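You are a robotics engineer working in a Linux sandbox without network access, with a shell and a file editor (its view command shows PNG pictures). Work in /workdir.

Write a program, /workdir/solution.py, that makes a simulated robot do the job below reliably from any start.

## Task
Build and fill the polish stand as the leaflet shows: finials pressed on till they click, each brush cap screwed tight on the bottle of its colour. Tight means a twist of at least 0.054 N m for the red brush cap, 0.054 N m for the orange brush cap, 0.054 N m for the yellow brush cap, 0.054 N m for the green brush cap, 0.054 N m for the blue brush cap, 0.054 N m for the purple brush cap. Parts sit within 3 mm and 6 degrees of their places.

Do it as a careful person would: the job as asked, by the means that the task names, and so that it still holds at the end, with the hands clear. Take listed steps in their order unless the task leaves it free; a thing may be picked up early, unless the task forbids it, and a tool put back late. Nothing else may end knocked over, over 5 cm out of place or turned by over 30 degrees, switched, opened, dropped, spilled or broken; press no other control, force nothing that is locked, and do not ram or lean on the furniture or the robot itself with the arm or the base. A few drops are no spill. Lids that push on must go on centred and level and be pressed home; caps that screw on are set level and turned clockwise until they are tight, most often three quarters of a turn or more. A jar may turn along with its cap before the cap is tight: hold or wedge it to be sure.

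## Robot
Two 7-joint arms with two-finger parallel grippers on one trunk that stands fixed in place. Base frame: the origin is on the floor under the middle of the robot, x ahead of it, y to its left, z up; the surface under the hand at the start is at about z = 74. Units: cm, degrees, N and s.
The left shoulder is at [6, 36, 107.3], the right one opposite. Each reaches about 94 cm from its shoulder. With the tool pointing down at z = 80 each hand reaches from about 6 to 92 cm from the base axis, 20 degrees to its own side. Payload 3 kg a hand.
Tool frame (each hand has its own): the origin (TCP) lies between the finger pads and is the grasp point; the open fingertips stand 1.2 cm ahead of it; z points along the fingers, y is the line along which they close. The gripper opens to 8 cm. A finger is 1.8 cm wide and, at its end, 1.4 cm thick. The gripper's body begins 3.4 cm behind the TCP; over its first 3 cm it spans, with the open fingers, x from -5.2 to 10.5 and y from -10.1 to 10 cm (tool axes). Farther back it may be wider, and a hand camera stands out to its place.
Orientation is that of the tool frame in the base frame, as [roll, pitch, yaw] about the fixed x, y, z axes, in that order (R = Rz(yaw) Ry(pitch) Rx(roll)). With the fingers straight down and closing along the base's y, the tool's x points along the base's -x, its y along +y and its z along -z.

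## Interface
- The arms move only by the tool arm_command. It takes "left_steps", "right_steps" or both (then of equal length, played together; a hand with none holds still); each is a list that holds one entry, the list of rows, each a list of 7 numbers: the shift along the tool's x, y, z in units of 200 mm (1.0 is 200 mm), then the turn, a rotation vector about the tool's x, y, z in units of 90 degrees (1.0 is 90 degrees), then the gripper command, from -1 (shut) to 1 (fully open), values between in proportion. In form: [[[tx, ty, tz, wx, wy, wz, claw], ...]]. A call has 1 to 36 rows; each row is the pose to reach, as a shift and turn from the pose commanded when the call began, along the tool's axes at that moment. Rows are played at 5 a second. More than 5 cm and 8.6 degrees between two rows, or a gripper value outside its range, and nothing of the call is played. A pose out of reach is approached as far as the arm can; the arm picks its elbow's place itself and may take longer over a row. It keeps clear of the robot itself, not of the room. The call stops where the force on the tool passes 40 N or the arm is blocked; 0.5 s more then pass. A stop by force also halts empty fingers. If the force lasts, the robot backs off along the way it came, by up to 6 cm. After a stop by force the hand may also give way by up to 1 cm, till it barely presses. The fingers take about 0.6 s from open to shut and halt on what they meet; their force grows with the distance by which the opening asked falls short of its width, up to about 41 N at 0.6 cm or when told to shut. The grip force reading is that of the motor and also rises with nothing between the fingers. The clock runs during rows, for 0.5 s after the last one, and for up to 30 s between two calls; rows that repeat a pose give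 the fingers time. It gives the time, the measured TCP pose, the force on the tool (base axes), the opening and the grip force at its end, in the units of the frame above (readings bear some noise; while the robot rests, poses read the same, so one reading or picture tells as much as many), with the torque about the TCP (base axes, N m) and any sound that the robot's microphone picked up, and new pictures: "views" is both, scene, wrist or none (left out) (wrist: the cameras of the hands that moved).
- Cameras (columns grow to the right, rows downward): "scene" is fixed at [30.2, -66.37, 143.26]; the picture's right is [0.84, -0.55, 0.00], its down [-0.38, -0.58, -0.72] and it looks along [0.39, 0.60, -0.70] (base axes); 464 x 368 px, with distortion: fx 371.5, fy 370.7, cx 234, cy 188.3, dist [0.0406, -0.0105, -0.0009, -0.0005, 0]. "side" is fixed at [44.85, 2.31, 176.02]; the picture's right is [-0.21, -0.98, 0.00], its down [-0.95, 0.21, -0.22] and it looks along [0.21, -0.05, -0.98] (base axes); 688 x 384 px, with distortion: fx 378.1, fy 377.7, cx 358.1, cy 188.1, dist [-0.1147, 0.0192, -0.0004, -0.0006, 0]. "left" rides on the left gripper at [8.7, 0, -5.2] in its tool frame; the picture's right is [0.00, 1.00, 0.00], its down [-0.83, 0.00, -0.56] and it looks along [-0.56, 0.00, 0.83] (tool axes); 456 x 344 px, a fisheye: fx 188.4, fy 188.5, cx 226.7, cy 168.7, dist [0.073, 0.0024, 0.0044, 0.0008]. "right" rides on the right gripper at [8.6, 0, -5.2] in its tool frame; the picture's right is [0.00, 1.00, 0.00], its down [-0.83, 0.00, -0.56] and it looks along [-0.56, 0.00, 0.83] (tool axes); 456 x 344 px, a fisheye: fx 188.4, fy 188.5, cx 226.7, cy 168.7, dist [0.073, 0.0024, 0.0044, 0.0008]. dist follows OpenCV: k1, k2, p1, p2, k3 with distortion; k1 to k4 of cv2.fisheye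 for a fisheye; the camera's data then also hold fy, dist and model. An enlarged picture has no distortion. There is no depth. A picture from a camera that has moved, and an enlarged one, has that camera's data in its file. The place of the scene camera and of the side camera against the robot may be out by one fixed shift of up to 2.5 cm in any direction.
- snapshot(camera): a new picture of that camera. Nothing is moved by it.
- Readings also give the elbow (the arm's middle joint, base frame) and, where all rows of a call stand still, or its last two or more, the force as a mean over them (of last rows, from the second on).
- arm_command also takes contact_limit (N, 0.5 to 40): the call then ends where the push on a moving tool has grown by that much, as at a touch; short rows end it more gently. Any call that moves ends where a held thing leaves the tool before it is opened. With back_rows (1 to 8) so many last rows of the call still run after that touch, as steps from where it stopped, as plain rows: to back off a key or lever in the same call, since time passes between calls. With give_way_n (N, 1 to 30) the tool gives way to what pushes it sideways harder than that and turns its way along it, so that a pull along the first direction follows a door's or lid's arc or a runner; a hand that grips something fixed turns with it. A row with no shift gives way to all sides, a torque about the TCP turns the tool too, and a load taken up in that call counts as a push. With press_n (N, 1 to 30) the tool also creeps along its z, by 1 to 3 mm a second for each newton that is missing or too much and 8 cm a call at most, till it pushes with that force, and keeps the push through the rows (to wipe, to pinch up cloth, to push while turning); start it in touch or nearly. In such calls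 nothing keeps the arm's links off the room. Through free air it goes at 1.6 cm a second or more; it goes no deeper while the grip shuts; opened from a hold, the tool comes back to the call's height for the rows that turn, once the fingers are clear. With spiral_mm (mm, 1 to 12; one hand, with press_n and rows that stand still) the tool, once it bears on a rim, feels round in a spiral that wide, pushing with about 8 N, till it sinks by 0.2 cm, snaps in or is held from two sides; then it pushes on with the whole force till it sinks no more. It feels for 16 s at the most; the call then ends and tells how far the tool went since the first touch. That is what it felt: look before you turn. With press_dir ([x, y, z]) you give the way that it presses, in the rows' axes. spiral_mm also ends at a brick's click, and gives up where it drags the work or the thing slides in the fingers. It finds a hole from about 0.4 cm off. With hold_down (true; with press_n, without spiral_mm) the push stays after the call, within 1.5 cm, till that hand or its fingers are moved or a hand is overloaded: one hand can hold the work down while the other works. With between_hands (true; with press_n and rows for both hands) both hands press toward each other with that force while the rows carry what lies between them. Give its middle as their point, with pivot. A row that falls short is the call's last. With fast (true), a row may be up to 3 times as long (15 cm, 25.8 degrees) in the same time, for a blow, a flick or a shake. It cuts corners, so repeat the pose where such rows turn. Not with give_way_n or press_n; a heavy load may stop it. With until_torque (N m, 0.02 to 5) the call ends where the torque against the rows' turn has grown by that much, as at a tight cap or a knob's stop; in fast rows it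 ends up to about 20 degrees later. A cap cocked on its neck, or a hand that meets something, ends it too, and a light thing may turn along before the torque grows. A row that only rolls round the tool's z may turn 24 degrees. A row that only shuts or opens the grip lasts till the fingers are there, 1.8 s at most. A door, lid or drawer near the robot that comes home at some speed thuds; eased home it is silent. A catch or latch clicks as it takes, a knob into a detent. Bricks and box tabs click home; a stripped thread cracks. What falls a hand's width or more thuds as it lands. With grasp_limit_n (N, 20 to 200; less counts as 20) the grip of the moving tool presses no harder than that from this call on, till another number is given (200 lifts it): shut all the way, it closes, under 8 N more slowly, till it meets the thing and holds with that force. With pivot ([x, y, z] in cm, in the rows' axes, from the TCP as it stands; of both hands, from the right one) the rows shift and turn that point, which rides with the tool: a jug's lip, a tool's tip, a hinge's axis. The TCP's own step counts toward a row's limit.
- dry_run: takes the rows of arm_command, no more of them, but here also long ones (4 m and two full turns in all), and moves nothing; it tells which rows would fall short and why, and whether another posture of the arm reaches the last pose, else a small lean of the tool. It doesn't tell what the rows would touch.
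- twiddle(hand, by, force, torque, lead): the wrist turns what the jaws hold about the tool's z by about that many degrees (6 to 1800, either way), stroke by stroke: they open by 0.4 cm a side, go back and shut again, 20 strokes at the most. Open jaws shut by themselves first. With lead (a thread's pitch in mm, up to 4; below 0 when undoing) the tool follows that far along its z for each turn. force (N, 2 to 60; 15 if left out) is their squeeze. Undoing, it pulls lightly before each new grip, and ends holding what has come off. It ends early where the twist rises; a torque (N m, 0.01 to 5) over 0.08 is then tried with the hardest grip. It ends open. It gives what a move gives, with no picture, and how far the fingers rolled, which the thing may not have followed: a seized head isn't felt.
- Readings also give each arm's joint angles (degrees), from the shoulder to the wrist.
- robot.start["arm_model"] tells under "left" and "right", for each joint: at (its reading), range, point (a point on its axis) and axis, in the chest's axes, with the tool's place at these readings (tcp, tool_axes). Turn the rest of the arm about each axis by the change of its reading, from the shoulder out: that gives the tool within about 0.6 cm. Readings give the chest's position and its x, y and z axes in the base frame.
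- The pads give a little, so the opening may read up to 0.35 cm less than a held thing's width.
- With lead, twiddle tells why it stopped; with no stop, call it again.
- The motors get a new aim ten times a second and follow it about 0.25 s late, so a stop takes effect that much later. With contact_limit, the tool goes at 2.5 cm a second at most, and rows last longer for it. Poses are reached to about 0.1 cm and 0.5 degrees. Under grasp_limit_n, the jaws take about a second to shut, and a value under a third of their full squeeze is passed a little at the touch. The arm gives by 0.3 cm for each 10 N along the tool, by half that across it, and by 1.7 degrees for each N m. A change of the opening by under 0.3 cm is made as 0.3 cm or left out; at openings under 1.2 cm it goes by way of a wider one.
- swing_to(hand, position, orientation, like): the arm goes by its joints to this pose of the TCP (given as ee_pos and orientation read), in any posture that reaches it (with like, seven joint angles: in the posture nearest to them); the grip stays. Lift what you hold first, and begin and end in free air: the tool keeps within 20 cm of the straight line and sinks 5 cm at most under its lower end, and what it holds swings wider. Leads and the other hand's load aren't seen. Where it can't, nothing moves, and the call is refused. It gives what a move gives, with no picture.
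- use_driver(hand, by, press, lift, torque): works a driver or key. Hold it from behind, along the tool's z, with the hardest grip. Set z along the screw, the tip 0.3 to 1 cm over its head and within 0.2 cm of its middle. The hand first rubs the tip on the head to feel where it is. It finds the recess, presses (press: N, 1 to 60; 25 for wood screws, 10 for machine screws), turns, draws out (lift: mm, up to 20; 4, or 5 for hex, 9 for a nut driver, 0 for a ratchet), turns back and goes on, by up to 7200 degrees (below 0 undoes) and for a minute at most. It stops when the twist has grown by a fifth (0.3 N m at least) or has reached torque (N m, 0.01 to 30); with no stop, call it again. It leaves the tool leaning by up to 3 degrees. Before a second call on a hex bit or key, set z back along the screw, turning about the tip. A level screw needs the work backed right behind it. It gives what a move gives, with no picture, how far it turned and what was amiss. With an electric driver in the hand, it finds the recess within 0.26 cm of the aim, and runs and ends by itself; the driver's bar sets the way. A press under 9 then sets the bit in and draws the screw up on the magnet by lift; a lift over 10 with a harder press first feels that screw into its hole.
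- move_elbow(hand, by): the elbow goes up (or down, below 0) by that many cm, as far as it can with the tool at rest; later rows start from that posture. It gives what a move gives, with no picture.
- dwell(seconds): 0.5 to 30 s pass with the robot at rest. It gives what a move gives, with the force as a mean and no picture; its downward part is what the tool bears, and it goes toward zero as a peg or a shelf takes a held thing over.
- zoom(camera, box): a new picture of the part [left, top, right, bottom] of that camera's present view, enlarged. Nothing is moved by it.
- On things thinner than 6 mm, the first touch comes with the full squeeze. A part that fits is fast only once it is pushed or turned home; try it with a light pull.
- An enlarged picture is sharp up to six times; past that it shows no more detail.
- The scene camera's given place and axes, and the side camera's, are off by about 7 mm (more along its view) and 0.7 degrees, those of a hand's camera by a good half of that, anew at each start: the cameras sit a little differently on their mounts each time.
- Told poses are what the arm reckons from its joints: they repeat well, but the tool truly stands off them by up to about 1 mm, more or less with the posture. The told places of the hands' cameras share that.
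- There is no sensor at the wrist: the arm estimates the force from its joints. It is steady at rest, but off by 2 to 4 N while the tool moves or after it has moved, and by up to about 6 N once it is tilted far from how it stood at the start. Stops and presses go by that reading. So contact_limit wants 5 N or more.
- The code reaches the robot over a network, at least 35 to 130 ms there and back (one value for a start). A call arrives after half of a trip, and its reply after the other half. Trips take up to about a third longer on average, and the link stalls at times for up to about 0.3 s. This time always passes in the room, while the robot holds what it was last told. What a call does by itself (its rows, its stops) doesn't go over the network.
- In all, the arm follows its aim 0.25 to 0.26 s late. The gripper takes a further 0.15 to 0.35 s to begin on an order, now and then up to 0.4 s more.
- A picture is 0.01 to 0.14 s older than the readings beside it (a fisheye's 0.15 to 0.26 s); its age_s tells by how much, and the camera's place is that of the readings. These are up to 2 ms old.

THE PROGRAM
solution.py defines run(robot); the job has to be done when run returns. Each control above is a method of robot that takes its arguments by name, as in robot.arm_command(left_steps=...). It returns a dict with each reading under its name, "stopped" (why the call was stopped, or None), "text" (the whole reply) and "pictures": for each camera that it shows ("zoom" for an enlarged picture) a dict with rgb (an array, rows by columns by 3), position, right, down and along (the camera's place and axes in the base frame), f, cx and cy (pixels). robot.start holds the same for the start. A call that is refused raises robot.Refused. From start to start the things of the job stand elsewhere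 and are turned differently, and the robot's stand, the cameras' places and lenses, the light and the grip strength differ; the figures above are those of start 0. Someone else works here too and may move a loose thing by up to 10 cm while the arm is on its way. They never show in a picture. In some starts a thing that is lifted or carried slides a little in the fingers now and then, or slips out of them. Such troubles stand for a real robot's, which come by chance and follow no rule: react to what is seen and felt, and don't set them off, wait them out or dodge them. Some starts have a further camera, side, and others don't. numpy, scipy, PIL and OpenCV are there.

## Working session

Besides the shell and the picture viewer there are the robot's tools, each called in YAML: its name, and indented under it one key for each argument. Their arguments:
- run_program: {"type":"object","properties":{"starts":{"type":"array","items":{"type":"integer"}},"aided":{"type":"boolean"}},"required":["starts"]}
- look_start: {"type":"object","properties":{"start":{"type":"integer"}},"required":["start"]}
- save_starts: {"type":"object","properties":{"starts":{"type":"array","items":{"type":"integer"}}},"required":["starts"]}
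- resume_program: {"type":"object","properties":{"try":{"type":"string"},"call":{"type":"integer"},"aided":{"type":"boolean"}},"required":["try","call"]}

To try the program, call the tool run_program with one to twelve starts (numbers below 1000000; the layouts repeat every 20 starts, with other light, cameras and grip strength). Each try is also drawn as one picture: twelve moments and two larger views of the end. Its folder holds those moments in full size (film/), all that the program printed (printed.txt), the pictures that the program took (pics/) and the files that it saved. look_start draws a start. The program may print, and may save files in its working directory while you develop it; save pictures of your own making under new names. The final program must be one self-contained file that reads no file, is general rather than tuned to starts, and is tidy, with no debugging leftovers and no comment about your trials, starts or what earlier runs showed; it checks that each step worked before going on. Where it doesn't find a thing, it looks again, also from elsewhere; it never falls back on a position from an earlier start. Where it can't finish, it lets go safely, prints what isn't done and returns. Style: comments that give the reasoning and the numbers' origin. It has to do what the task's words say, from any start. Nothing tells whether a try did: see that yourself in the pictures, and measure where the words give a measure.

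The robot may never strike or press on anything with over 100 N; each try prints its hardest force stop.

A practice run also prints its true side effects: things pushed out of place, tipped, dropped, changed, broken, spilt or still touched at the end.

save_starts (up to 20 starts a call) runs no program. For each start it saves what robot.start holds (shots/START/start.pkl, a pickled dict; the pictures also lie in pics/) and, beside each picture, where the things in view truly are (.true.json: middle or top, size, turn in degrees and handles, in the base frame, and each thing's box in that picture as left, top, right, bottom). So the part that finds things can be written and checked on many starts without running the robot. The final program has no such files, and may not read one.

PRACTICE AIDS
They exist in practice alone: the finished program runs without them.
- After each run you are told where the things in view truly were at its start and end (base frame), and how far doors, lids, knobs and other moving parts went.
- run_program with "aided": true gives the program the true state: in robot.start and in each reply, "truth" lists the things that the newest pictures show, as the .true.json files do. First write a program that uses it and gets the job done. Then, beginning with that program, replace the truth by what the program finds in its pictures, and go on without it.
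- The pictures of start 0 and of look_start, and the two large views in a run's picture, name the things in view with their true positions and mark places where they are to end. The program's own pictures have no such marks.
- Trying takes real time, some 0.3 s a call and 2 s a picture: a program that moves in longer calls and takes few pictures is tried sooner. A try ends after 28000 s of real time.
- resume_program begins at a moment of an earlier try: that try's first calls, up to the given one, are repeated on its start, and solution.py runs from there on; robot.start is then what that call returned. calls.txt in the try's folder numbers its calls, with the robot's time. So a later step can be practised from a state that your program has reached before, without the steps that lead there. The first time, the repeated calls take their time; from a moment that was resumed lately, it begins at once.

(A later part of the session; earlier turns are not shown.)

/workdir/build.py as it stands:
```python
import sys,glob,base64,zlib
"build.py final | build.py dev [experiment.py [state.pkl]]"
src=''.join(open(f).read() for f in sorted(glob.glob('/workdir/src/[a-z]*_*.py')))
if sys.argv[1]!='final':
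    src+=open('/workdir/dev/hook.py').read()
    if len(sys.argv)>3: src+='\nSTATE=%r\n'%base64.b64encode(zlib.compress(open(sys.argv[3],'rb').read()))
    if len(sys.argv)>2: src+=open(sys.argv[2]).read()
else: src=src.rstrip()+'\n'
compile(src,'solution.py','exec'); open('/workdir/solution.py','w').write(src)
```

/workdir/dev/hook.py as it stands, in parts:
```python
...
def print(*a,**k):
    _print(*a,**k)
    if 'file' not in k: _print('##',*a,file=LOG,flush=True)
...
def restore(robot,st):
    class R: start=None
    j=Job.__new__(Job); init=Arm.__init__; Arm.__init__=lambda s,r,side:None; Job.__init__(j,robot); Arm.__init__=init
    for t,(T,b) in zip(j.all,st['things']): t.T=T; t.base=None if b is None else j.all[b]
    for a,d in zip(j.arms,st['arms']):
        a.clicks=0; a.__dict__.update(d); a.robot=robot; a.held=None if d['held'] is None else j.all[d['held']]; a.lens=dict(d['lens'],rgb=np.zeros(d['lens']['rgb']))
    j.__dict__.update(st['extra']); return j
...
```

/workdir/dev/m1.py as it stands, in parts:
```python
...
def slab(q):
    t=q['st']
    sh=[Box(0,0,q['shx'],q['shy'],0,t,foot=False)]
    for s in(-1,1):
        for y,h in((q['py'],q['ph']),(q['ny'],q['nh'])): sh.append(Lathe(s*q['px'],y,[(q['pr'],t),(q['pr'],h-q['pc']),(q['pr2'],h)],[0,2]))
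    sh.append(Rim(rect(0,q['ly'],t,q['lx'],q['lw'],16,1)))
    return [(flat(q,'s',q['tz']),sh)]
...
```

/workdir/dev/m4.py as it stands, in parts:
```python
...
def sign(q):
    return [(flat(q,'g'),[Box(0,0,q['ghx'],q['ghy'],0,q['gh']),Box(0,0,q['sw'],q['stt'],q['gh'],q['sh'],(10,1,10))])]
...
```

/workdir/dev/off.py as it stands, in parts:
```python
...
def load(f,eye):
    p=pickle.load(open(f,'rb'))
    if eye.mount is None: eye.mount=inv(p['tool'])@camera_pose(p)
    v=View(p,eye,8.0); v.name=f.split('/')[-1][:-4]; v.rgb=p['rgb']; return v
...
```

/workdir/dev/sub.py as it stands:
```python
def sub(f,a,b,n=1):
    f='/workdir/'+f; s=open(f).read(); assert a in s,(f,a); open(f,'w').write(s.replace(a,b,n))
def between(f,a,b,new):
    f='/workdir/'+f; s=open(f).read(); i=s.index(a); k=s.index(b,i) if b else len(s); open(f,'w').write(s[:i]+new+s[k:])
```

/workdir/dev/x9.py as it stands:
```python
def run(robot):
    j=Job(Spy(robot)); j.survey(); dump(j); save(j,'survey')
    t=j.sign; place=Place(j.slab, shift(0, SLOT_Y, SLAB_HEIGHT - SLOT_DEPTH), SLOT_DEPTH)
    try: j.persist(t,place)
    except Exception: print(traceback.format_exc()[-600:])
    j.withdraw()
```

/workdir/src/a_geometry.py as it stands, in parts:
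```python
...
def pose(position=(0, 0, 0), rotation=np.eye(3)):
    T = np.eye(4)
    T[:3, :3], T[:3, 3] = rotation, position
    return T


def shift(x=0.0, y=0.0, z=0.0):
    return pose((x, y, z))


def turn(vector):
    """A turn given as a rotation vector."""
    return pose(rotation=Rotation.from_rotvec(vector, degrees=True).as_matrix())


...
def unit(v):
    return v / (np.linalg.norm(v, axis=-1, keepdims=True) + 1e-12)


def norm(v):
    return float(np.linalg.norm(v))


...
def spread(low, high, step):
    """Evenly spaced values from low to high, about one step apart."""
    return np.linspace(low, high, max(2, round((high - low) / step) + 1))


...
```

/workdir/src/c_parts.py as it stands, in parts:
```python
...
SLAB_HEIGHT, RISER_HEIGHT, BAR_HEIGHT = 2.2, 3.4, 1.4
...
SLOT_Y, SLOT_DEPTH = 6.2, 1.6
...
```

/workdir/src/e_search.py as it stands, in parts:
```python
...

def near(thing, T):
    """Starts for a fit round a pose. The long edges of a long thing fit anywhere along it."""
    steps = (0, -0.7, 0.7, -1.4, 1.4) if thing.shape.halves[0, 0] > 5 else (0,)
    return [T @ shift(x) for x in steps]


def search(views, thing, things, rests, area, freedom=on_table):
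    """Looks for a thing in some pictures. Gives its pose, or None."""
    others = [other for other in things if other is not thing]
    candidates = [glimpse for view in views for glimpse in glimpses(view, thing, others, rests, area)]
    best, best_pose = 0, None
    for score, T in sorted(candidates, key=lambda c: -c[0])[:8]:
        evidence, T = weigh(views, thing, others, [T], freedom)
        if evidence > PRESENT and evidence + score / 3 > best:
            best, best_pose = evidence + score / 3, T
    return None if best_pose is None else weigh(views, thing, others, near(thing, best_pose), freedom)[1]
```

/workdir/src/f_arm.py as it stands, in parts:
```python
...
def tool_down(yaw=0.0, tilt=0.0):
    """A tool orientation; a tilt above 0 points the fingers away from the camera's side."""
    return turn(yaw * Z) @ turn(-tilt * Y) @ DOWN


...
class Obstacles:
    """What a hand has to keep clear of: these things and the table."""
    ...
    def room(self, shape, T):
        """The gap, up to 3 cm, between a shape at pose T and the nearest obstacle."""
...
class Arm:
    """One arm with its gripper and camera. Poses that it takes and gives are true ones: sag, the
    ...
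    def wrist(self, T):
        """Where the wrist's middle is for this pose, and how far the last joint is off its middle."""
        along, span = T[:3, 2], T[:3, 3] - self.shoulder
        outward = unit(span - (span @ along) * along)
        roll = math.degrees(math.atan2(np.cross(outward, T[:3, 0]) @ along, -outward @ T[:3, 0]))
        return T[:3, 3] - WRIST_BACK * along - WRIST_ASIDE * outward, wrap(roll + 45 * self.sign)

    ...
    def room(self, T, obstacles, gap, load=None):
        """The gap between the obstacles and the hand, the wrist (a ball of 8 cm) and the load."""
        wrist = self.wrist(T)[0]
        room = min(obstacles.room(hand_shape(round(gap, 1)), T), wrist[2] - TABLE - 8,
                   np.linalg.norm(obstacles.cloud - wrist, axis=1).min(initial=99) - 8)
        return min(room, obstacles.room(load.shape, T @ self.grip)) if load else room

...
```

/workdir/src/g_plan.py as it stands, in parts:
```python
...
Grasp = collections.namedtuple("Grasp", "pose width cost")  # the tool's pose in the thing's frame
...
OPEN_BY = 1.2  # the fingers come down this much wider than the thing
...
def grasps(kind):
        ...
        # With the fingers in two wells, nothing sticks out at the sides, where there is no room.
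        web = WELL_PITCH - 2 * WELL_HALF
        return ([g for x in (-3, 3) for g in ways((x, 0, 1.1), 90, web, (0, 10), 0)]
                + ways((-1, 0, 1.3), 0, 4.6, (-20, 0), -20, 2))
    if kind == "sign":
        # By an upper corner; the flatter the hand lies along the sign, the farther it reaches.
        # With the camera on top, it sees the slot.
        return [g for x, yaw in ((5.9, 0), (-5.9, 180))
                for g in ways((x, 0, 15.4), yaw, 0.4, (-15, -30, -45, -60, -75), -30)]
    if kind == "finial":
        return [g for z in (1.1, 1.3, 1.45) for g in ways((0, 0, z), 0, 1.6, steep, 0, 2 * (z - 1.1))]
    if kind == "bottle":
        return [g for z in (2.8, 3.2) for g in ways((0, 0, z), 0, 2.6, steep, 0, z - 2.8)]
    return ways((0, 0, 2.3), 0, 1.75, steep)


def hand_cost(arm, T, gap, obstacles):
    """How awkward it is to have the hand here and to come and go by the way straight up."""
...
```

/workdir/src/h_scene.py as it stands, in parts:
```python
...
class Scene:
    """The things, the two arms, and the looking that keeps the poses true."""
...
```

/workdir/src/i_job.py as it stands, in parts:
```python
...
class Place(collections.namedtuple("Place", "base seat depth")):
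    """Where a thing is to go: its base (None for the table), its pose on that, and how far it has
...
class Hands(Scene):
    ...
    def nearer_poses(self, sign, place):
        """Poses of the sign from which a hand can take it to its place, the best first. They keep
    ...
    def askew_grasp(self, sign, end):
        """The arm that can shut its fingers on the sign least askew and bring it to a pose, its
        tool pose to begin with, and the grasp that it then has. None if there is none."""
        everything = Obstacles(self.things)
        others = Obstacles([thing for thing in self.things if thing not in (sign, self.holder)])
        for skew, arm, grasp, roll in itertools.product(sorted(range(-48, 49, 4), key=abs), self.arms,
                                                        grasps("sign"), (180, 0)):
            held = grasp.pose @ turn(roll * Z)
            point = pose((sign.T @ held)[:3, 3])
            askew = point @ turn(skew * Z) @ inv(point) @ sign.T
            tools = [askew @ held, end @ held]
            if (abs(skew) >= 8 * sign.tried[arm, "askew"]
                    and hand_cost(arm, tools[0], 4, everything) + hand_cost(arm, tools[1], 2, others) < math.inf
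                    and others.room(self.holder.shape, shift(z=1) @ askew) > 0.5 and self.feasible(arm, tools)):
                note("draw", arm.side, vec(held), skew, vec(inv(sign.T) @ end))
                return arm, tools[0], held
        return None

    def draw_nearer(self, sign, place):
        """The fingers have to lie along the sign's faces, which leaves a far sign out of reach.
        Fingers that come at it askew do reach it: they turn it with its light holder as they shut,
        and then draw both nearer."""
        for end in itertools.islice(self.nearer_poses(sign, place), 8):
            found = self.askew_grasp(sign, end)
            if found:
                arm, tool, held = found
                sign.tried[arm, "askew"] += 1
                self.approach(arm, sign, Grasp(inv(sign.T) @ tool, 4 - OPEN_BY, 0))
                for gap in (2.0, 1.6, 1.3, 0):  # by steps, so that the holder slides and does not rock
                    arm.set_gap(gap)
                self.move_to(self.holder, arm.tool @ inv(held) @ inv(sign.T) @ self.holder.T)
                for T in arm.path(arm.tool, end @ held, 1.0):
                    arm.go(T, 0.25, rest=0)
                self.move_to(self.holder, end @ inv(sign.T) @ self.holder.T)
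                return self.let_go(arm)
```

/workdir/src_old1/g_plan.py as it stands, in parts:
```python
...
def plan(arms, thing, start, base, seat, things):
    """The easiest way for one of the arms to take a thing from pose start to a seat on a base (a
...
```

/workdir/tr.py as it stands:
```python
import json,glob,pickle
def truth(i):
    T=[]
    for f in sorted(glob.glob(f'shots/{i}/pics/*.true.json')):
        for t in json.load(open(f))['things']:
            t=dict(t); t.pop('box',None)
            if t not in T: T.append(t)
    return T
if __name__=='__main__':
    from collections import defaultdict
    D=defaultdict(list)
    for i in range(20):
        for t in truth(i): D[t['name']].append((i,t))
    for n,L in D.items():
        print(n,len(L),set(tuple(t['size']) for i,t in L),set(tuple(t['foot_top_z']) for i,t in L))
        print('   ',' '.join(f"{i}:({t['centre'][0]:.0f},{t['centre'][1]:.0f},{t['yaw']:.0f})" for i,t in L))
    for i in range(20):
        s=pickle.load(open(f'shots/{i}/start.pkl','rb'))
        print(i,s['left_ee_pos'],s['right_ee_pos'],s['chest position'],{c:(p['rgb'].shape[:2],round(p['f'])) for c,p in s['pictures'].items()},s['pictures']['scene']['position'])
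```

View /workdir/v/a.png

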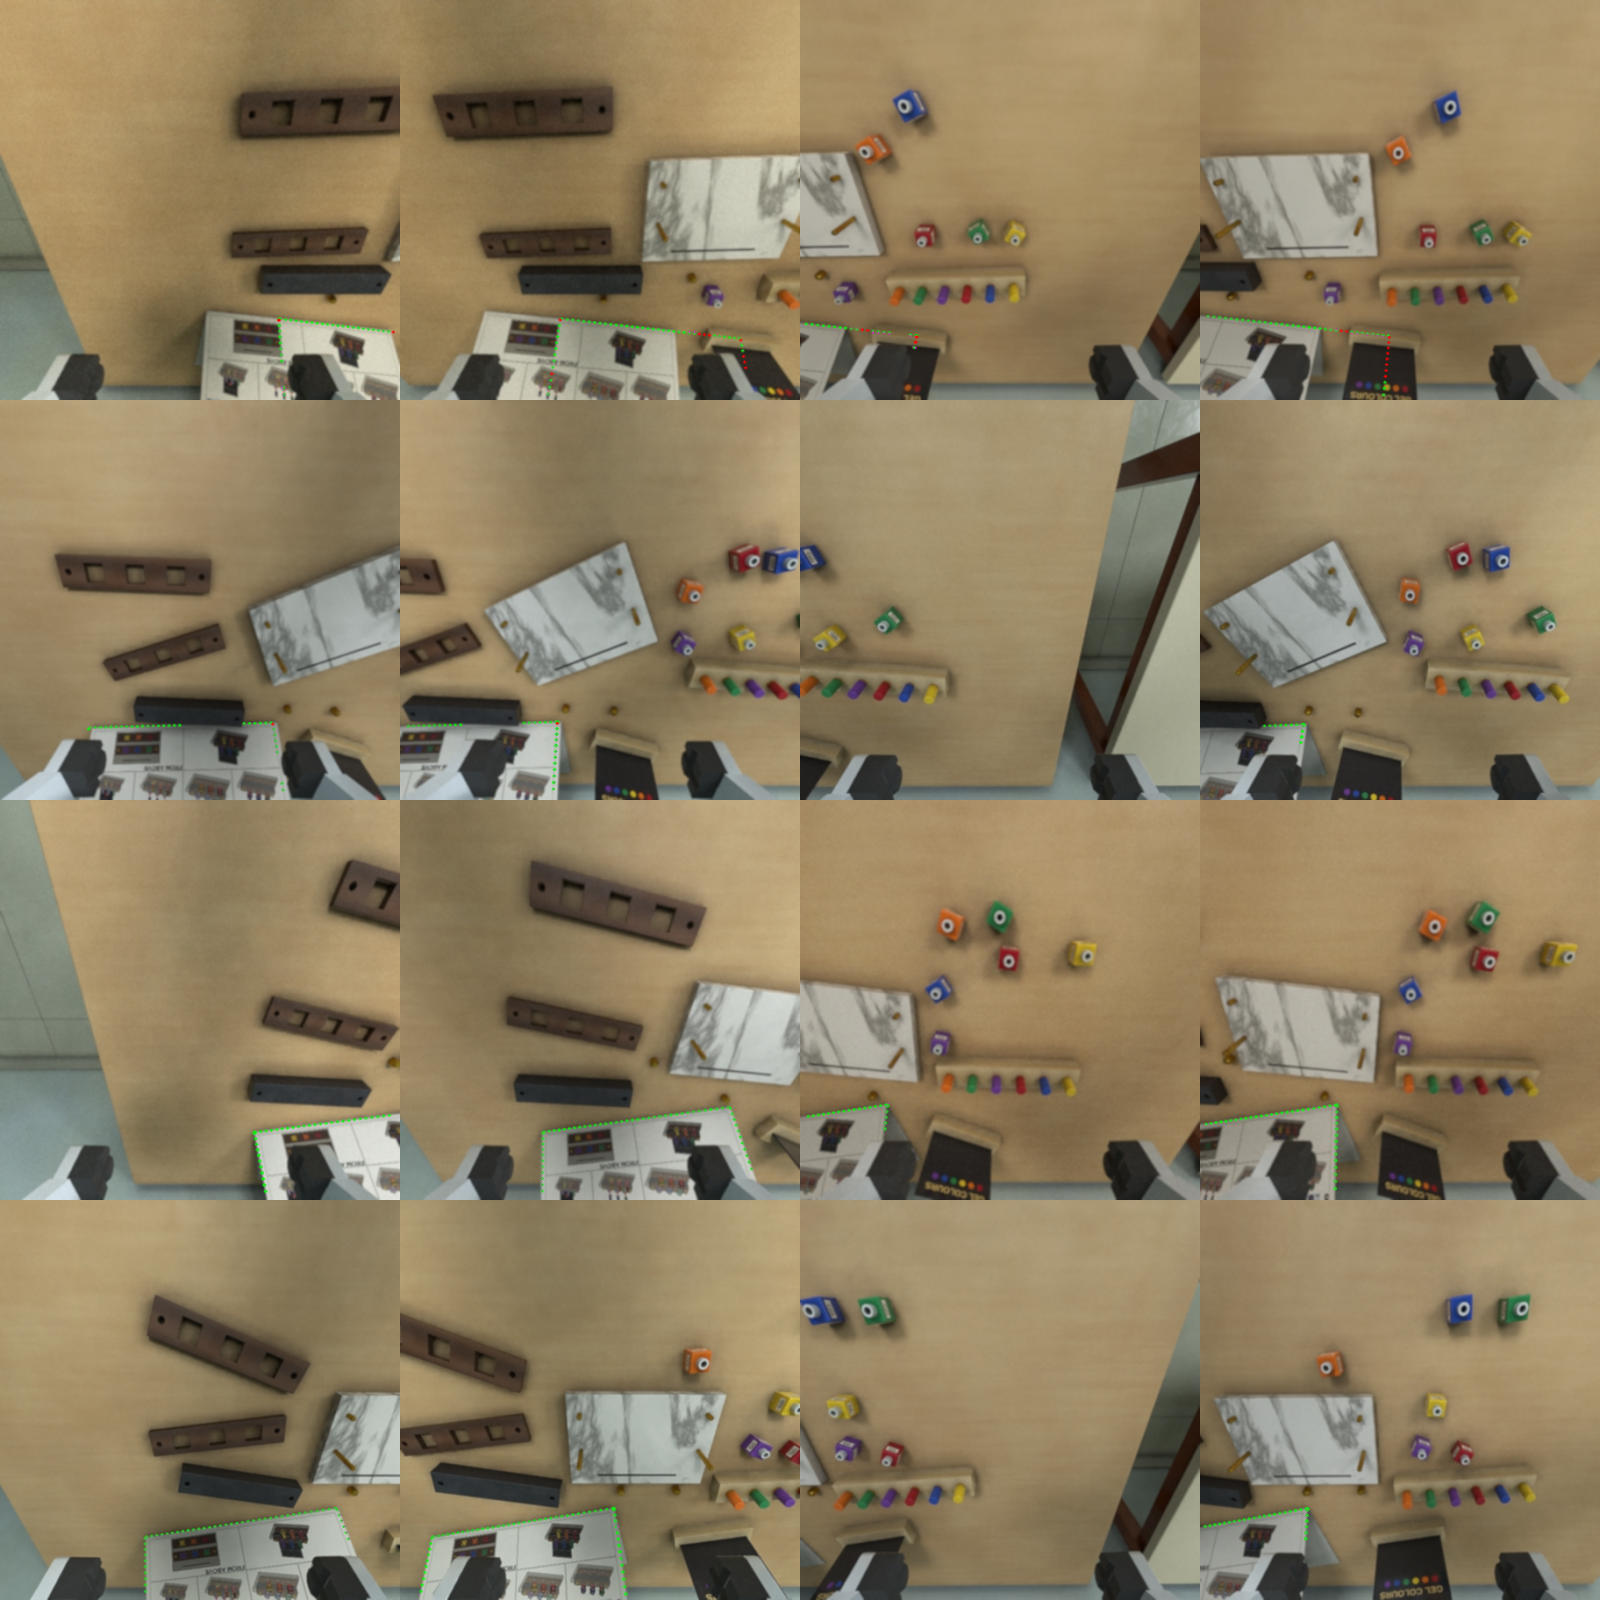

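```bash
cd /workdir && cat > /tmp/e.py <<'E'
exec(open('/workdir/dev/sub.py').read())
between('src/e_search.py','def near(thing','def search(','''def near(thing, T):
    """Starts for a fit round a pose. The long edges of a long thing fit anywhere along it, and
    the leaflet's print blurs its colour so much that it may be half its length off."""
    reach = 21 if thing.kind == "leaflet" else 1.4 if thing.shape.halves[0, 0] > 5 else 0
    return [T @ shift(x) for x in sorted(np.arange(-reach, reach + 0.1, 0.7), key=abs)]


''')
sub('src/g_plan.py','(-15, -30, -45, -60, -75), -30)','(0, -15, -30, -45, -60, -75), -30)')
E
python3 /tmp/e.py; cat > /tmp/a.py <<'E'
exec(open('/workdir/dev/rp.py').read())
from tr import truth
R=[]; note=lambda *a: R.append(a)
Arm.can_reach=lambda s,p: True
Scene.use=lambda s,a:a
j=restore(None,pickle.load(open(f'runs/027_start53/st_survey.pkl','rb')))
for t in j.all:
    if t not in (j.slab,j.sign,j.holder): t.T=None
def test(sl,sg,full=True):
    j.slab.T=shift(*sl[:2],74)@turn(sl[2]*Z); j.holder.T=shift(*sg[:2],74)@turn(sg[2]*Z); j.sign.T=j.holder.T@shift(z=.4); j.sign.home=None
    place=Place(j.slab, shift(0, SLOT_Y, SLAB_HEIGHT - SLOT_DEPTH), SLOT_DEPTH)
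    m=j.plan(j.sign,j.sign.T,place.T)
    if m: return 'direct %s %d %.1f'%(m.arm.side,m.index,m.cost)
    n=0
    for end in itertools.islice(j.nearer_poses(j.sign,place),8):
        n+=1
        if j.askew_grasp(j.sign,end):
            m=j.plan(j.sign,end,place.T,[j.slab]); return 'draw %s skew %d %s then %s %d %.1f'%(R[-1][1],R[-1][3],R[-1][4][[0,1,5]],m.arm.side,m.index,m.cost)
    return 'NONE ends %d'%n
L=[]
for i in range(20):
    T={t['name']:(*t['centre'][:2],t['yaw']) for t in truth(i)}; L.append((T['marble slab'],T['colour sign'])); print(i,L[-1],test(*L[-1]))
rng=np.random.default_rng(0); c=collections.Counter()
for k in range(120):
    sl,sg=map(np.array,L[k%20]); sl=sl+rng.normal(size=3)*(2,2,8); sg=sg+rng.normal(size=3)*(2,3,10)
    r=test(sl,sg); c[r.split()[0]]+=1
    if r[0]=='N': print(sl,sg,r)
print(c)
E
python3 /tmp/a.py
```

```text
0 ((62.2, -5.0, -88.0), (93.0, 7.6, -100.0)) NONE ends 6
1 ((62.9, -17.1, -93.0), (83.3, 3.0, -108.0)) direct right 5 5.7
2 ((67.9, -20.0, -93.0), (81.3, 2.8, -89.0)) direct right 4 6.1
3 ((61.9, -17.4, -92.0), (82.8, -1.3, -91.0)) direct right 4 6.0
4 ((65.7, -17.1, -97.0), (83.6, 7.0, -86.0)) direct left 11 5.9
5 ((68.5, -19.4, -91.0), (82.5, 7.1, -101.0)) direct right 5 5.7
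6 ((67.2, -17.1, -84.0), (88.6, 2.3, -74.0)) direct left 11 6.7
7 ((68.5, -18.1, -98.0), (84.9, 3.9, -100.0)) direct right 5 6.1
8 ((64.2, -27.9, -66.0), (94.9, -17.8, -111.0)) draw right skew -8 [ 1.08 -1.69 -6.  ] then right 4 5.5
9 ((63.0, -18.3, -108.0), (86.4, -0.2, -87.0)) draw right skew -12 [  0.72  -1.87 -12.  ] then right 5 5.7
10 ((66.7, 1.5, -97.0), (91.7, 19.7, -117.0)) NONE ends 0
11 ((67.7, -17.2, -91.0), (84.7, 7.1, -98.0)) direct right 5 7.2
12 ((67.2, -18.6, -99.0), (88.1, -1.5, -110.0)) direct right 5 5.8
13 ((67.5, -17.4, -90.0), (90.3, 0.3, -78.0)) draw left skew 4 [-1.15 -1.64  6.  ] then left 11 6.4
14 ((64.0, -20.4, -90.0), (83.1, 7.3, -97.0)) direct right 5 6.0
15 ((61.0, -17.6, -84.0), (86.3, 5.1, -81.0)) direct left 11 6.6
16 ((64.5, -19.6, -80.0), (84.7, 2.8, -67.0)) direct left 11 6.4
17 ((63.3, -18.4, -83.0), (89.9, -0.9, -100.0)) draw right skew -8 [ 1.08 -1.68 -6.  ] then right 5 5.8
18 ((63.7, -17.1, -103.0), (88.5, 1.8, -59.0)) direct left 11 6.3
19 ((64.5, -17.4, -99.0), (86.6, 4.9, -67.0)) direct left 11 6.0
[  67.08  -15.86 -115.23] [ 92.55   0.61 -67.79] NONE ends 0
[ 59.89  -7.73 -89.85] [ 97.56   8.43 -92.37] NONE ends 1
Counter({'direct': 81, 'draw': 37, 'NONE': 2})
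```

```bash
cd /workdir && cat > /tmp/b.py <<'E'
exec(open('/tmp/a.py').read().split('L=[]')[0])
test((66.7, 1.5, -97.0), (91.7, 19.7, -117.0)); place=Place(j.slab, shift(0, SLOT_Y, SLAB_HEIGHT - SLOT_DEPTH), SLOT_DEPTH)
for arm in j.arms:
  for ang in (-24,-12,0,12,24):
    end=pose(4*unit((arm.shoulder-j.sign.T[:3,3])*(1,1,0)))@j.sign.T@turn(ang*Z)
    for x,yaw in ((5.9,0),(-5.9,180),(0,0)):
      for tilt in (15,0,-15,-30,-45,-60,-75):
        g=shift(x,0,15.4)@tool_down(yaw,tilt)@shift(z=-.4)
        o=[(norm(arm.wrist(shift(z=z)@T@g)[0]-arm.shoulder),arm.wrist(T@g)[1]) for T in (end,place.T) for z in (0,6)]
        if max(a for a,b in o)<72.3: print(arm.side,ang,x,tilt,np.round(o,1).ravel())
print('L0')
test((62.2, -5.0, -88.0), (93.0, 7.6, -100.0)); arm=j.left
for skew in range(24,70,6):
    for tilt in (-30,-45,-60,-75,-85):
        held=shift(-5.9,0,15.4)@tool_down(180,tilt)@shift(z=-.4)@turn(180*Z); point=pose((j.sign.T@held)[:3,3]); T=point@turn(skew*Z)@inv(point)@j.sign.T@held
        print(skew,tilt,np.round([norm(arm.wrist(shift(z=z)@T)[0]-arm.shoulder) for z in (0,6)],1),round(arm.wrist(T)[1]),round(arm.room(T,Obstacles(j.things),4),2),end=' | ')
    print()
E
python3 /tmp/b.py
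```

```text
right -24 5.9 -45 [  71.8  146.    71.3  146.    57.9 -148.8   57.8 -148.8]
right -24 5.9 -60 [  71.2  153.4   70.2  153.4   57.2 -139.1   56.8 -139.1]
right -24 5.9 -75 [  72.2 -168.8   70.9 -168.8   57.3 -128.8   56.4 -128.8]
right -12 5.9 -60 [  71.5 -178.3   70.7 -178.3   57.2 -139.1   56.8 -139.1]
right -12 5.9 -75 [  71.4 -145.7   70.5 -145.7   57.3 -128.8   56.4 -128.8]
right 0 5.9 -75 [  72.3 -139.2   71.4 -139.2   57.3 -128.8   56.4 -128.8]
left -24 5.9 0 [ 70.8 -82.   71.4 -82.   69.2 -20.1  69.7 -20.1]
left -24 5.9 -15 [ 67.7 -78.3  68.1 -78.3  71.7 -17.9  72.3 -17.9]
left -24 0 -15 [ 71.1 -81.7  71.5 -81.7  69.  -21.7  69.6 -21.7]
left -24 0 -30 [ 68.4 -75.8  68.5 -75.8  71.4 -20.7  71.9 -20.7]
left -12 5.9 -15 [ 69.8 -65.8  70.2 -65.8  71.7 -17.9  72.3 -17.9]
left -12 0 -30 [ 70.1 -64.1  70.3 -64.1  71.4 -20.7  71.9 -20.7]
L0
24 -30 [77.8 78. ] -25 1.03 | 24 -45 [76.5 76.4] -32 0.87 | 24 -60 [75.8 75.4] -40 0.85 | 24 -75 [75.8 75.1] -49 0.85 | 24 -85 [76.2 75.3] -55 0.87 | 
30 -30 [76.9 77.1] -20 0.82 | 30 -45 [75.3 75.2] -27 0.66 | 30 -60 [74.4 74. ] -37 0.68 | 30 -75 [74.2 73.5] -48 0.67 | 30 -85 [74.5 73.6] -55 0.74 | 
36 -30 [76.1 76.2] -14 0.59 | 36 -45 [74.2 74. ] -22 0.47 | 36 -60 [73.1 72.7] -33 0.54 | 36 -75 [72.9 72.1] -46 0.5 | 36 -85 [73.1 72.1] -55 0.58 | 
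42 -30 [75.4 75.5] -7 0.36 | 42 -45 [73.3 73.1] -16 0.29 | 42 -60 [72.1 71.6] -29 0.29 | 42 -75 [71.7 70.9] -45 0.34 | 42 -85 [71.9 70.9] -56 0.4 | 
48 -30 [74.8 74.8] -1 0.11 | 48 -45 [72.5 72.2] -10 0.03 | 48 -60 [71.3 70.7] -24 0.03 | 48 -75 [70.9 70. ] -43 0.1 | 48 -85 [71. 70.] -56 0.19 | 
54 -30 [74.2 74.3] 6 -0.14 | 54 -45 [71.9 71.5] -3 -0.17 | 54 -60 [70.7 70. ] -19 -0.17 | 54 -75 [70.3 69.4] -41 -0.15 | 54 -85 [70.4 69.4] -58 -0.06 | 
60 -30 [73.8 73.8] 13 -0.04 | 60 -45 [71.4 71. ] 4 -0.11 | 60 -60 [70.2 69.5] -12 -0.14 | 60 -75 [70.  69.1] -39 -0.13 | 60 -85 [70.1 69.1] -60 -0.17 | 
66 -30 [73.5 73.4] 20 -0.18 | 66 -45 [71.  70.6] 12 -0.21 | 66 -60 [70.  69.2] -3 -0.26 | 66 -75 [70.  69.1] -35 -0.3 | 66 -85 [70.  69.1] -63 -0.31 | 
```

```bash
cd /workdir && cat > /tmp/e.py <<'E'
exec(open('/workdir/dev/sub.py').read())
sub('src/g_plan.py','(0, -15, -30, -45, -60, -75), -30)','spread(-75, 0, 7.5), -30)')
sub('src/i_job.py','sorted(range(-48, 49, 4), key=abs)','sorted(range(-56, 57, 4), key=abs)')
sub('src/i_job.py','hand_cost(arm, tools[0], 4, everything)','hand_cost(arm, tools[0], 5.5, everything)')
sub('src/i_job.py','Grasp(inv(sign.T) @ tool, 4 - OPEN_BY, 0)','Grasp(inv(sign.T) @ tool, 5.5 - OPEN_BY, 0)')
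sub('src/i_job.py','for gap in (2.0, 1.6, 1.3, 0):','for gap in (2.8, 2.4, 2.0, 1.6, 1.25, 0):')
E
python3 /tmp/e.py; time python3 /tmp/a.py; python3 build.py dev dev/x9.py
```

```text
0 ((62.2, -5.0, -88.0), (93.0, 7.6, -100.0)) draw left skew 48 [-0.56 -3.96 24.  ] then left 11 6.9
1 ((62.9, -17.1, -93.0), (83.3, 3.0, -108.0)) direct right 0 5.7
2 ((67.9, -20.0, -93.0), (81.3, 2.8, -89.0)) direct right 1 6.0
3 ((61.9, -17.4, -92.0), (82.8, -1.3, -91.0)) direct right 1 6.0
4 ((65.7, -17.1, -97.0), (83.6, 7.0, -86.0)) direct left 11 5.9
5 ((68.5, -19.4, -91.0), (82.5, 7.1, -101.0)) direct right 0 5.7
6 ((67.2, -17.1, -84.0), (88.6, 2.3, -74.0)) direct left 11 6.7
7 ((68.5, -18.1, -98.0), (84.9, 3.9, -100.0)) direct right 0 6.1
8 ((64.2, -27.9, -66.0), (94.9, -17.8, -111.0)) draw right skew -8 [ 1.08 -1.69 -6.  ] then right 2 5.5
9 ((63.0, -18.3, -108.0), (86.4, -0.2, -87.0)) draw right skew -12 [  0.72  -1.87 -12.  ] then right 0 5.7
10 ((66.7, 1.5, -97.0), (91.7, 19.7, -117.0)) draw left skew -16 [  1.12  -3.84 -24.  ] then left 9 5.9
11 ((67.7, -17.2, -91.0), (84.7, 7.1, -98.0)) direct right 0 7.2
12 ((67.2, -18.6, -99.0), (88.1, -1.5, -110.0)) direct right 0 5.8
13 ((67.5, -17.4, -90.0), (90.3, 0.3, -78.0)) draw left skew 4 [-1.15 -1.64  6.  ] then left 11 6.4
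14 ((64.0, -20.4, -90.0), (83.1, 7.3, -97.0)) direct right 0 6.0
15 ((61.0, -17.6, -84.0), (86.3, 5.1, -81.0)) direct left 11 6.6
16 ((64.5, -19.6, -80.0), (84.7, 2.8, -67.0)) direct left 11 6.4
17 ((63.3, -18.4, -83.0), (89.9, -0.9, -100.0)) draw right skew -8 [ 1.08 -1.68 -6.  ] then right 0 5.8
18 ((63.7, -17.1, -103.0), (88.5, 1.8, -59.0)) direct left 11 6.3
19 ((64.5, -17.4, -99.0), (86.6, 4.9, -67.0)) direct left 11 6.0
[  67.08  -15.86 -115.23] [ 92.55   0.61 -67.79] NONE ends 0
[ 59.89  -7.73 -89.85] [ 97.56   8.43 -92.37] NONE ends 1
Counter({'direct': 82, 'draw': 36, 'NONE': 2})
real	0m20.192s
user	0m20.292s
sys	0m0.058s
```

run_program:
  starts: [60,68,70]

```text
start 60: the program ran to its end; ended at 198 s after 109 calls; force stops 0; side effects: none; picture: runs/029_start60/film.png
truly, at the start (base frame, cm): marble slab middle [62.2, -4.9, 78.0], turned -88.0 degrees; riser block middle [74.8, -27.4, 75.7], turned -90.0 degrees; well bar middle [48.9, -33.4, 74.7], turned -88.0 degrees; well bar middle [67.7, -33.1, 74.7], turned -88.0 degrees; colour sign middle [93.0, 7.7, 82.6], turned -100.0 degrees; red polish bottle middle [66.1, 15.7, 76.3], turned -91.0 degrees; orange polish bottle middle [53.3, 10.8, 76.3], turned -63.0 degrees; yellow polish bottle middle [65.7, 30.5, 76.3], turned -117.0 degrees; green polish bottle middle [65.4, 24.6, 76.3], turned -60.0 degrees; blue polish bottle middle [48.5, 16.8, 76.3], turned -67.0 degrees; purple polish bottle middle [78.4, -2.1, 76.3], turned -92.0 degrees; brass finial middle [75.1, -6.4, 74.9], turned -79.0 degrees; brass finial middle [80.2, -23.3, 74.9], turned -62.0 degrees; red brush cap middle [76.0, 22.2, 77.8], turned -87.0 degrees; orange brush cap middle [76.6,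 9.6, 77.8], turned -87.0 degrees; yellow brush cap middle [75.6, 30.6, 77.8], turned -87.0 degrees
truly, at the end (base frame, cm): marble slab middle [62.2, -4.9, 78.0], turned -88.0 degrees; riser block middle [74.8, -27.4, 75.7], turned -90.0 degrees; well bar middle [48.9, -33.4, 74.7], turned -88.0 degrees; well bar middle [67.7, -33.1, 74.7], turned -88.0 degrees; colour sign middle [68.4, -4.8, 82.8], turned -89.0 degrees; red polish bottle middle [66.1, 15.7, 76.3], turned -91.0 degrees; orange polish bottle middle [53.3, 10.8, 76.3], turned -63.0 degrees; yellow polish bottle middle [65.7, 30.5, 76.3], turned -117.0 degrees; green polish bottle middle [65.4, 24.6, 76.3], turned -60.0 degrees; blue polish bottle middle [48.5, 16.8, 76.3], turned -67.0 degrees; purple polish bottle middle [78.4, -2.1, 76.3], turned -92.0 degrees; brass finial middle [75.1, -6.4, 74.9], turned -79.0 degrees; brass finial middle [80.2, -23.3, 74.9], turned -62.0 degrees; red brush cap middle [76.0, 22.2, 77.8], turned -87.0 degrees; orange brush cap middle [76.6, 9.6, 77.8], turned -87.0 degrees; yellow brush cap middle [75.6, 30.6, 77.8], turned -87.0 degrees

start 68: the program ran to its end; ended at 180 s after 173 calls; force stops 0; side effects: none; picture: runs/029_start68/film.png
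truly, at the start (base frame, cm): marble slab middle [64.2, -27.9, 78.0], turned -66.0 degrees; riser block middle [83.4, -51.7, 75.7], turned -93.0 degrees; well bar middle [56.6, -59.3, 74.7], turned -92.0 degrees; well bar middle [70.3, -56.3, 74.7], turned -71.0 degrees; colour sign middle [94.9, -17.8, 82.6], turned -111.0 degrees; red polish bottle middle [53.9, -3.6, 76.3], turned -67.0 degrees; orange polish bottle middle [58.5, -10.2, 76.3], turned -98.0 degrees; yellow polish bottle middle [66.1, 0.3, 76.3], turned -61.0 degrees; green polish bottle middle [63.1, 10.8, 76.3], turned -57.0 degrees; blue polish bottle middle [54.2, 1.5, 76.3], turned -77.0 degrees; purple polish bottle middle [67.2, -9.4, 76.3], turned -113.0 degrees; brass finial middle [84.0, -20.5, 74.9], turned -97.0 degrees; brass finial middle [83.5, -30.8, 74.9], turned -110.0 degrees; red brush cap middle [74.6, 7.8, 77.8], turned -95.0 degrees; orange brush cap middle [73.5, -4.7, 77.8], turned -95.0 degrees; yellow brush cap middle [75.3, 16.2, 77.8], turned -95.0 degrees
truly, at the end (base frame, cm): marble slab middle [64.2, -27.9, 78.0], turned -66.0 degrees; riser block middle [83.4, -51.7, 75.7], turned -93.0 degrees; well bar middle [56.6, -59.3, 74.7], turned -92.0 degrees; well bar middle [70.3, -56.3, 74.7], turned -71.0 degrees; colour sign middle [93.4, -18.0, 82.6], turned -123.0 degrees; red polish bottle middle [53.9, -3.6, 76.3], turned -67.0 degrees; orange polish bottle middle [58.5, -10.2, 76.3], turned -98.0 degrees; yellow polish bottle middle [66.1, 0.3, 76.3], turned -61.0 degrees; green polish bottle middle [63.1, 10.8, 76.3], turned -57.0 degrees; blue polish bottle middle [54.2, 1.5, 76.3], turned -77.0 degrees; purple polish bottle middle [67.2, -9.4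, 76.3], turned -113.0 degrees; brass finial middle [84.0, -20.5, 74.9], turned -97.0 degrees; brass finial middle [83.5, -30.8, 74.9], turned -110.0 degrees; red brush cap middle [74.6, 7.8, 77.8], turned -95.0 degrees; orange brush cap middle [73.5, -4.7, 77.8], turned -95.0 degrees; yellow brush cap middle [75.3, 16.2, 77.8], turned -95.0 degrees
Setback at the sign: the sign is not where it was.
Setback at the sign: neither hand can bring the sign to its place.
Setback at the sign: neither hand can bring the sign to its place.
Setback at the sign: neither hand can bring the sign to its place.
Setback at the sign: neither hand can bring the sign to its place.
Setback at the sign: neither hand can bring the sign to its place.
~~~~^^^^^^^^^
  File "solution.py", line 1676, in persist
    raise setback
  File "solution.py", line 1672, in persist
    return self.install(thing, place)
           ~~~~~~~~~~~~^^^^^^^^^^^^^^
  File "solution.py", line 1611, in install
    arm = next((arm for arm in self.arms if arm.held), None) or self.fetch(thing, place)
                                                                ~~~~~~~~~~^^^^^^^^^^^^^^
  File "solution.py", line 1455, in fetch
    raise Setback(f"neither hand can bring the {thing.name} to its place")
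<run_path>.Setback: neither hand can bring the sign to its place

start 70: the program ran to its end; ended at 219 s after 101 calls; force stops 0; side effects: ps sign is still touched; picture: runs/029_start70/film.png
truly, at the start (base frame, cm): marble slab middle [66.7, 1.5, 78.0], turned -97.0 degrees; riser block middle [77.7, -29.0, 75.7], turned -94.0 degrees; well bar middle [48.1, -21.6, 74.7], turned -102.0 degrees; well bar middle [64.4, -28.1, 74.7], turned -103.0 degrees; colour sign middle [91.7, 19.7, 82.6], turned -117.0 degrees; red polish bottle middle [54.9, 28.8, 76.3], turned -98.0 degrees; orange polish bottle middle [51.0, 21.4, 76.3], turned -113.0 degrees; yellow polish bottle middle [54.3, 38.9, 76.3], turned -91.0 degrees; green polish bottle middle [50.1, 27.7, 76.3], turned -118.0 degrees; blue polish bottle middle [59.1, 18.7, 76.3], turned -60.0 degrees; purple polish bottle middle [68.0, 17.7, 76.3], turned -103.0 degrees; brass finial middle [80.6, 1.9, 74.9], turned -94.0 degrees; brass finial middle [71.8, -13.9, 74.9], turned -91.0 degrees; red brush cap middle [74.4, 31.3, 77.8], turned -92.0 degrees; orange brush cap middle [74.0, 18.7, 77.8], turned -92.0 degrees; yellow brush cap middle [74.7, 39.7, 77.8], turned -92.0 degrees
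truly, at the end (base frame, cm): marble slab middle [66.7, 1.5, 78.0], turned -97.0 degrees; riser block middle [77.7, -29.0, 75.7], turned -94.0 degrees; well bar middle [48.1, -21.6, 74.7], turned -102.0 degrees; well bar middle [64.4, -28.1, 74.7], turned -103.0 degrees; colour sign middle [85.4, 19.3, 98.4], turned -142.0 degrees; red polish bottle middle [54.9, 28.8, 76.3], turned -98.0 degrees; orange polish bottle middle [51.0, 21.4, 76.3], turned -113.0 degrees; yellow polish bottle middle [54.3, 38.9, 76.3], turned -91.0 degrees; green polish bottle middle [50.1, 27.7, 76.3], turned -118.0 degrees; blue polish bottle middle [59.1, 18.7, 76.3], turned -60.0 degrees; purple polish bottle middle [68.0, 17.7, 76.3], turned -103.0 degrees; brass finial middle [80.6, 1.9, 74.9], turned -94.0 degrees; brass finial middle [71.8, -13.9, 74.9], turned -91.0 degrees; red brush cap middle [74.4, 31.3, 77.8], turned -92.0 degrees; orange brush cap middle [74.0, 18.7, 77.8], turned -92.0 degrees; yellow brush cap middle [74.7, 39.7, 77.8], turned -92.0 degrees
Setback at the sign: the right hand was stopped: out of reach.
Setting the sign aside: the right hand was stopped: out of reach.
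Setback at the sign: the left hand was stopped: out of reach.
Setting the sign aside: the right hand was stopped: out of reach.
Setback at the sign: the left hand was stopped: out of reach.
Setting the sign aside: the right hand was stopped: out of reach.
Setback at the sign: the left hand was stopped: out of reach.
Setting the sign aside: the right hand was stopped: out of reach.
Setback at the sign: the left hand was stopped: out of reach.
Setting the sign aside: the right hand was stopped: out of reach.
Setback at the sign: the left hand was stopped: out of reach.
hing, place, setback)
    ~~~~~~~~~~~~^^^^^^^^^^^^^^^^^^^^^^^
  File "solution.py", line 1646, in recover
    self.set_aside(arm)
    ~~~~~~~~~~~~~~^^^^^
  File "solution.py", line 1633, in set_aside
    arm.travel(pose((*(free.T - thing.T)[:2, 3], TABLE + 4 - thing.corners()[:, 2].min())) @ arm.tool, self.things)
    ~~~~~~~~~~^^^^^^^^^^^^^^^^^^^^^^^^^^^^^^^^^^^^^^^^^^^^^^^^^^^^^^^^^^^^^^^^^^^^^^^^^^^^^^^^^^^^^^^^^^^^^^^^^^^^^
  File "solution.py", line 872, in travel
    raise Setback(f"the {self.side} hand was stopped: {stopped}")
<run_path>.Setback: the left hand was stopped: out of reach

Setting the sign aside: the right hand was stopped: out of reach.
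While letting go: the left hand was stopped: out of reach.
```

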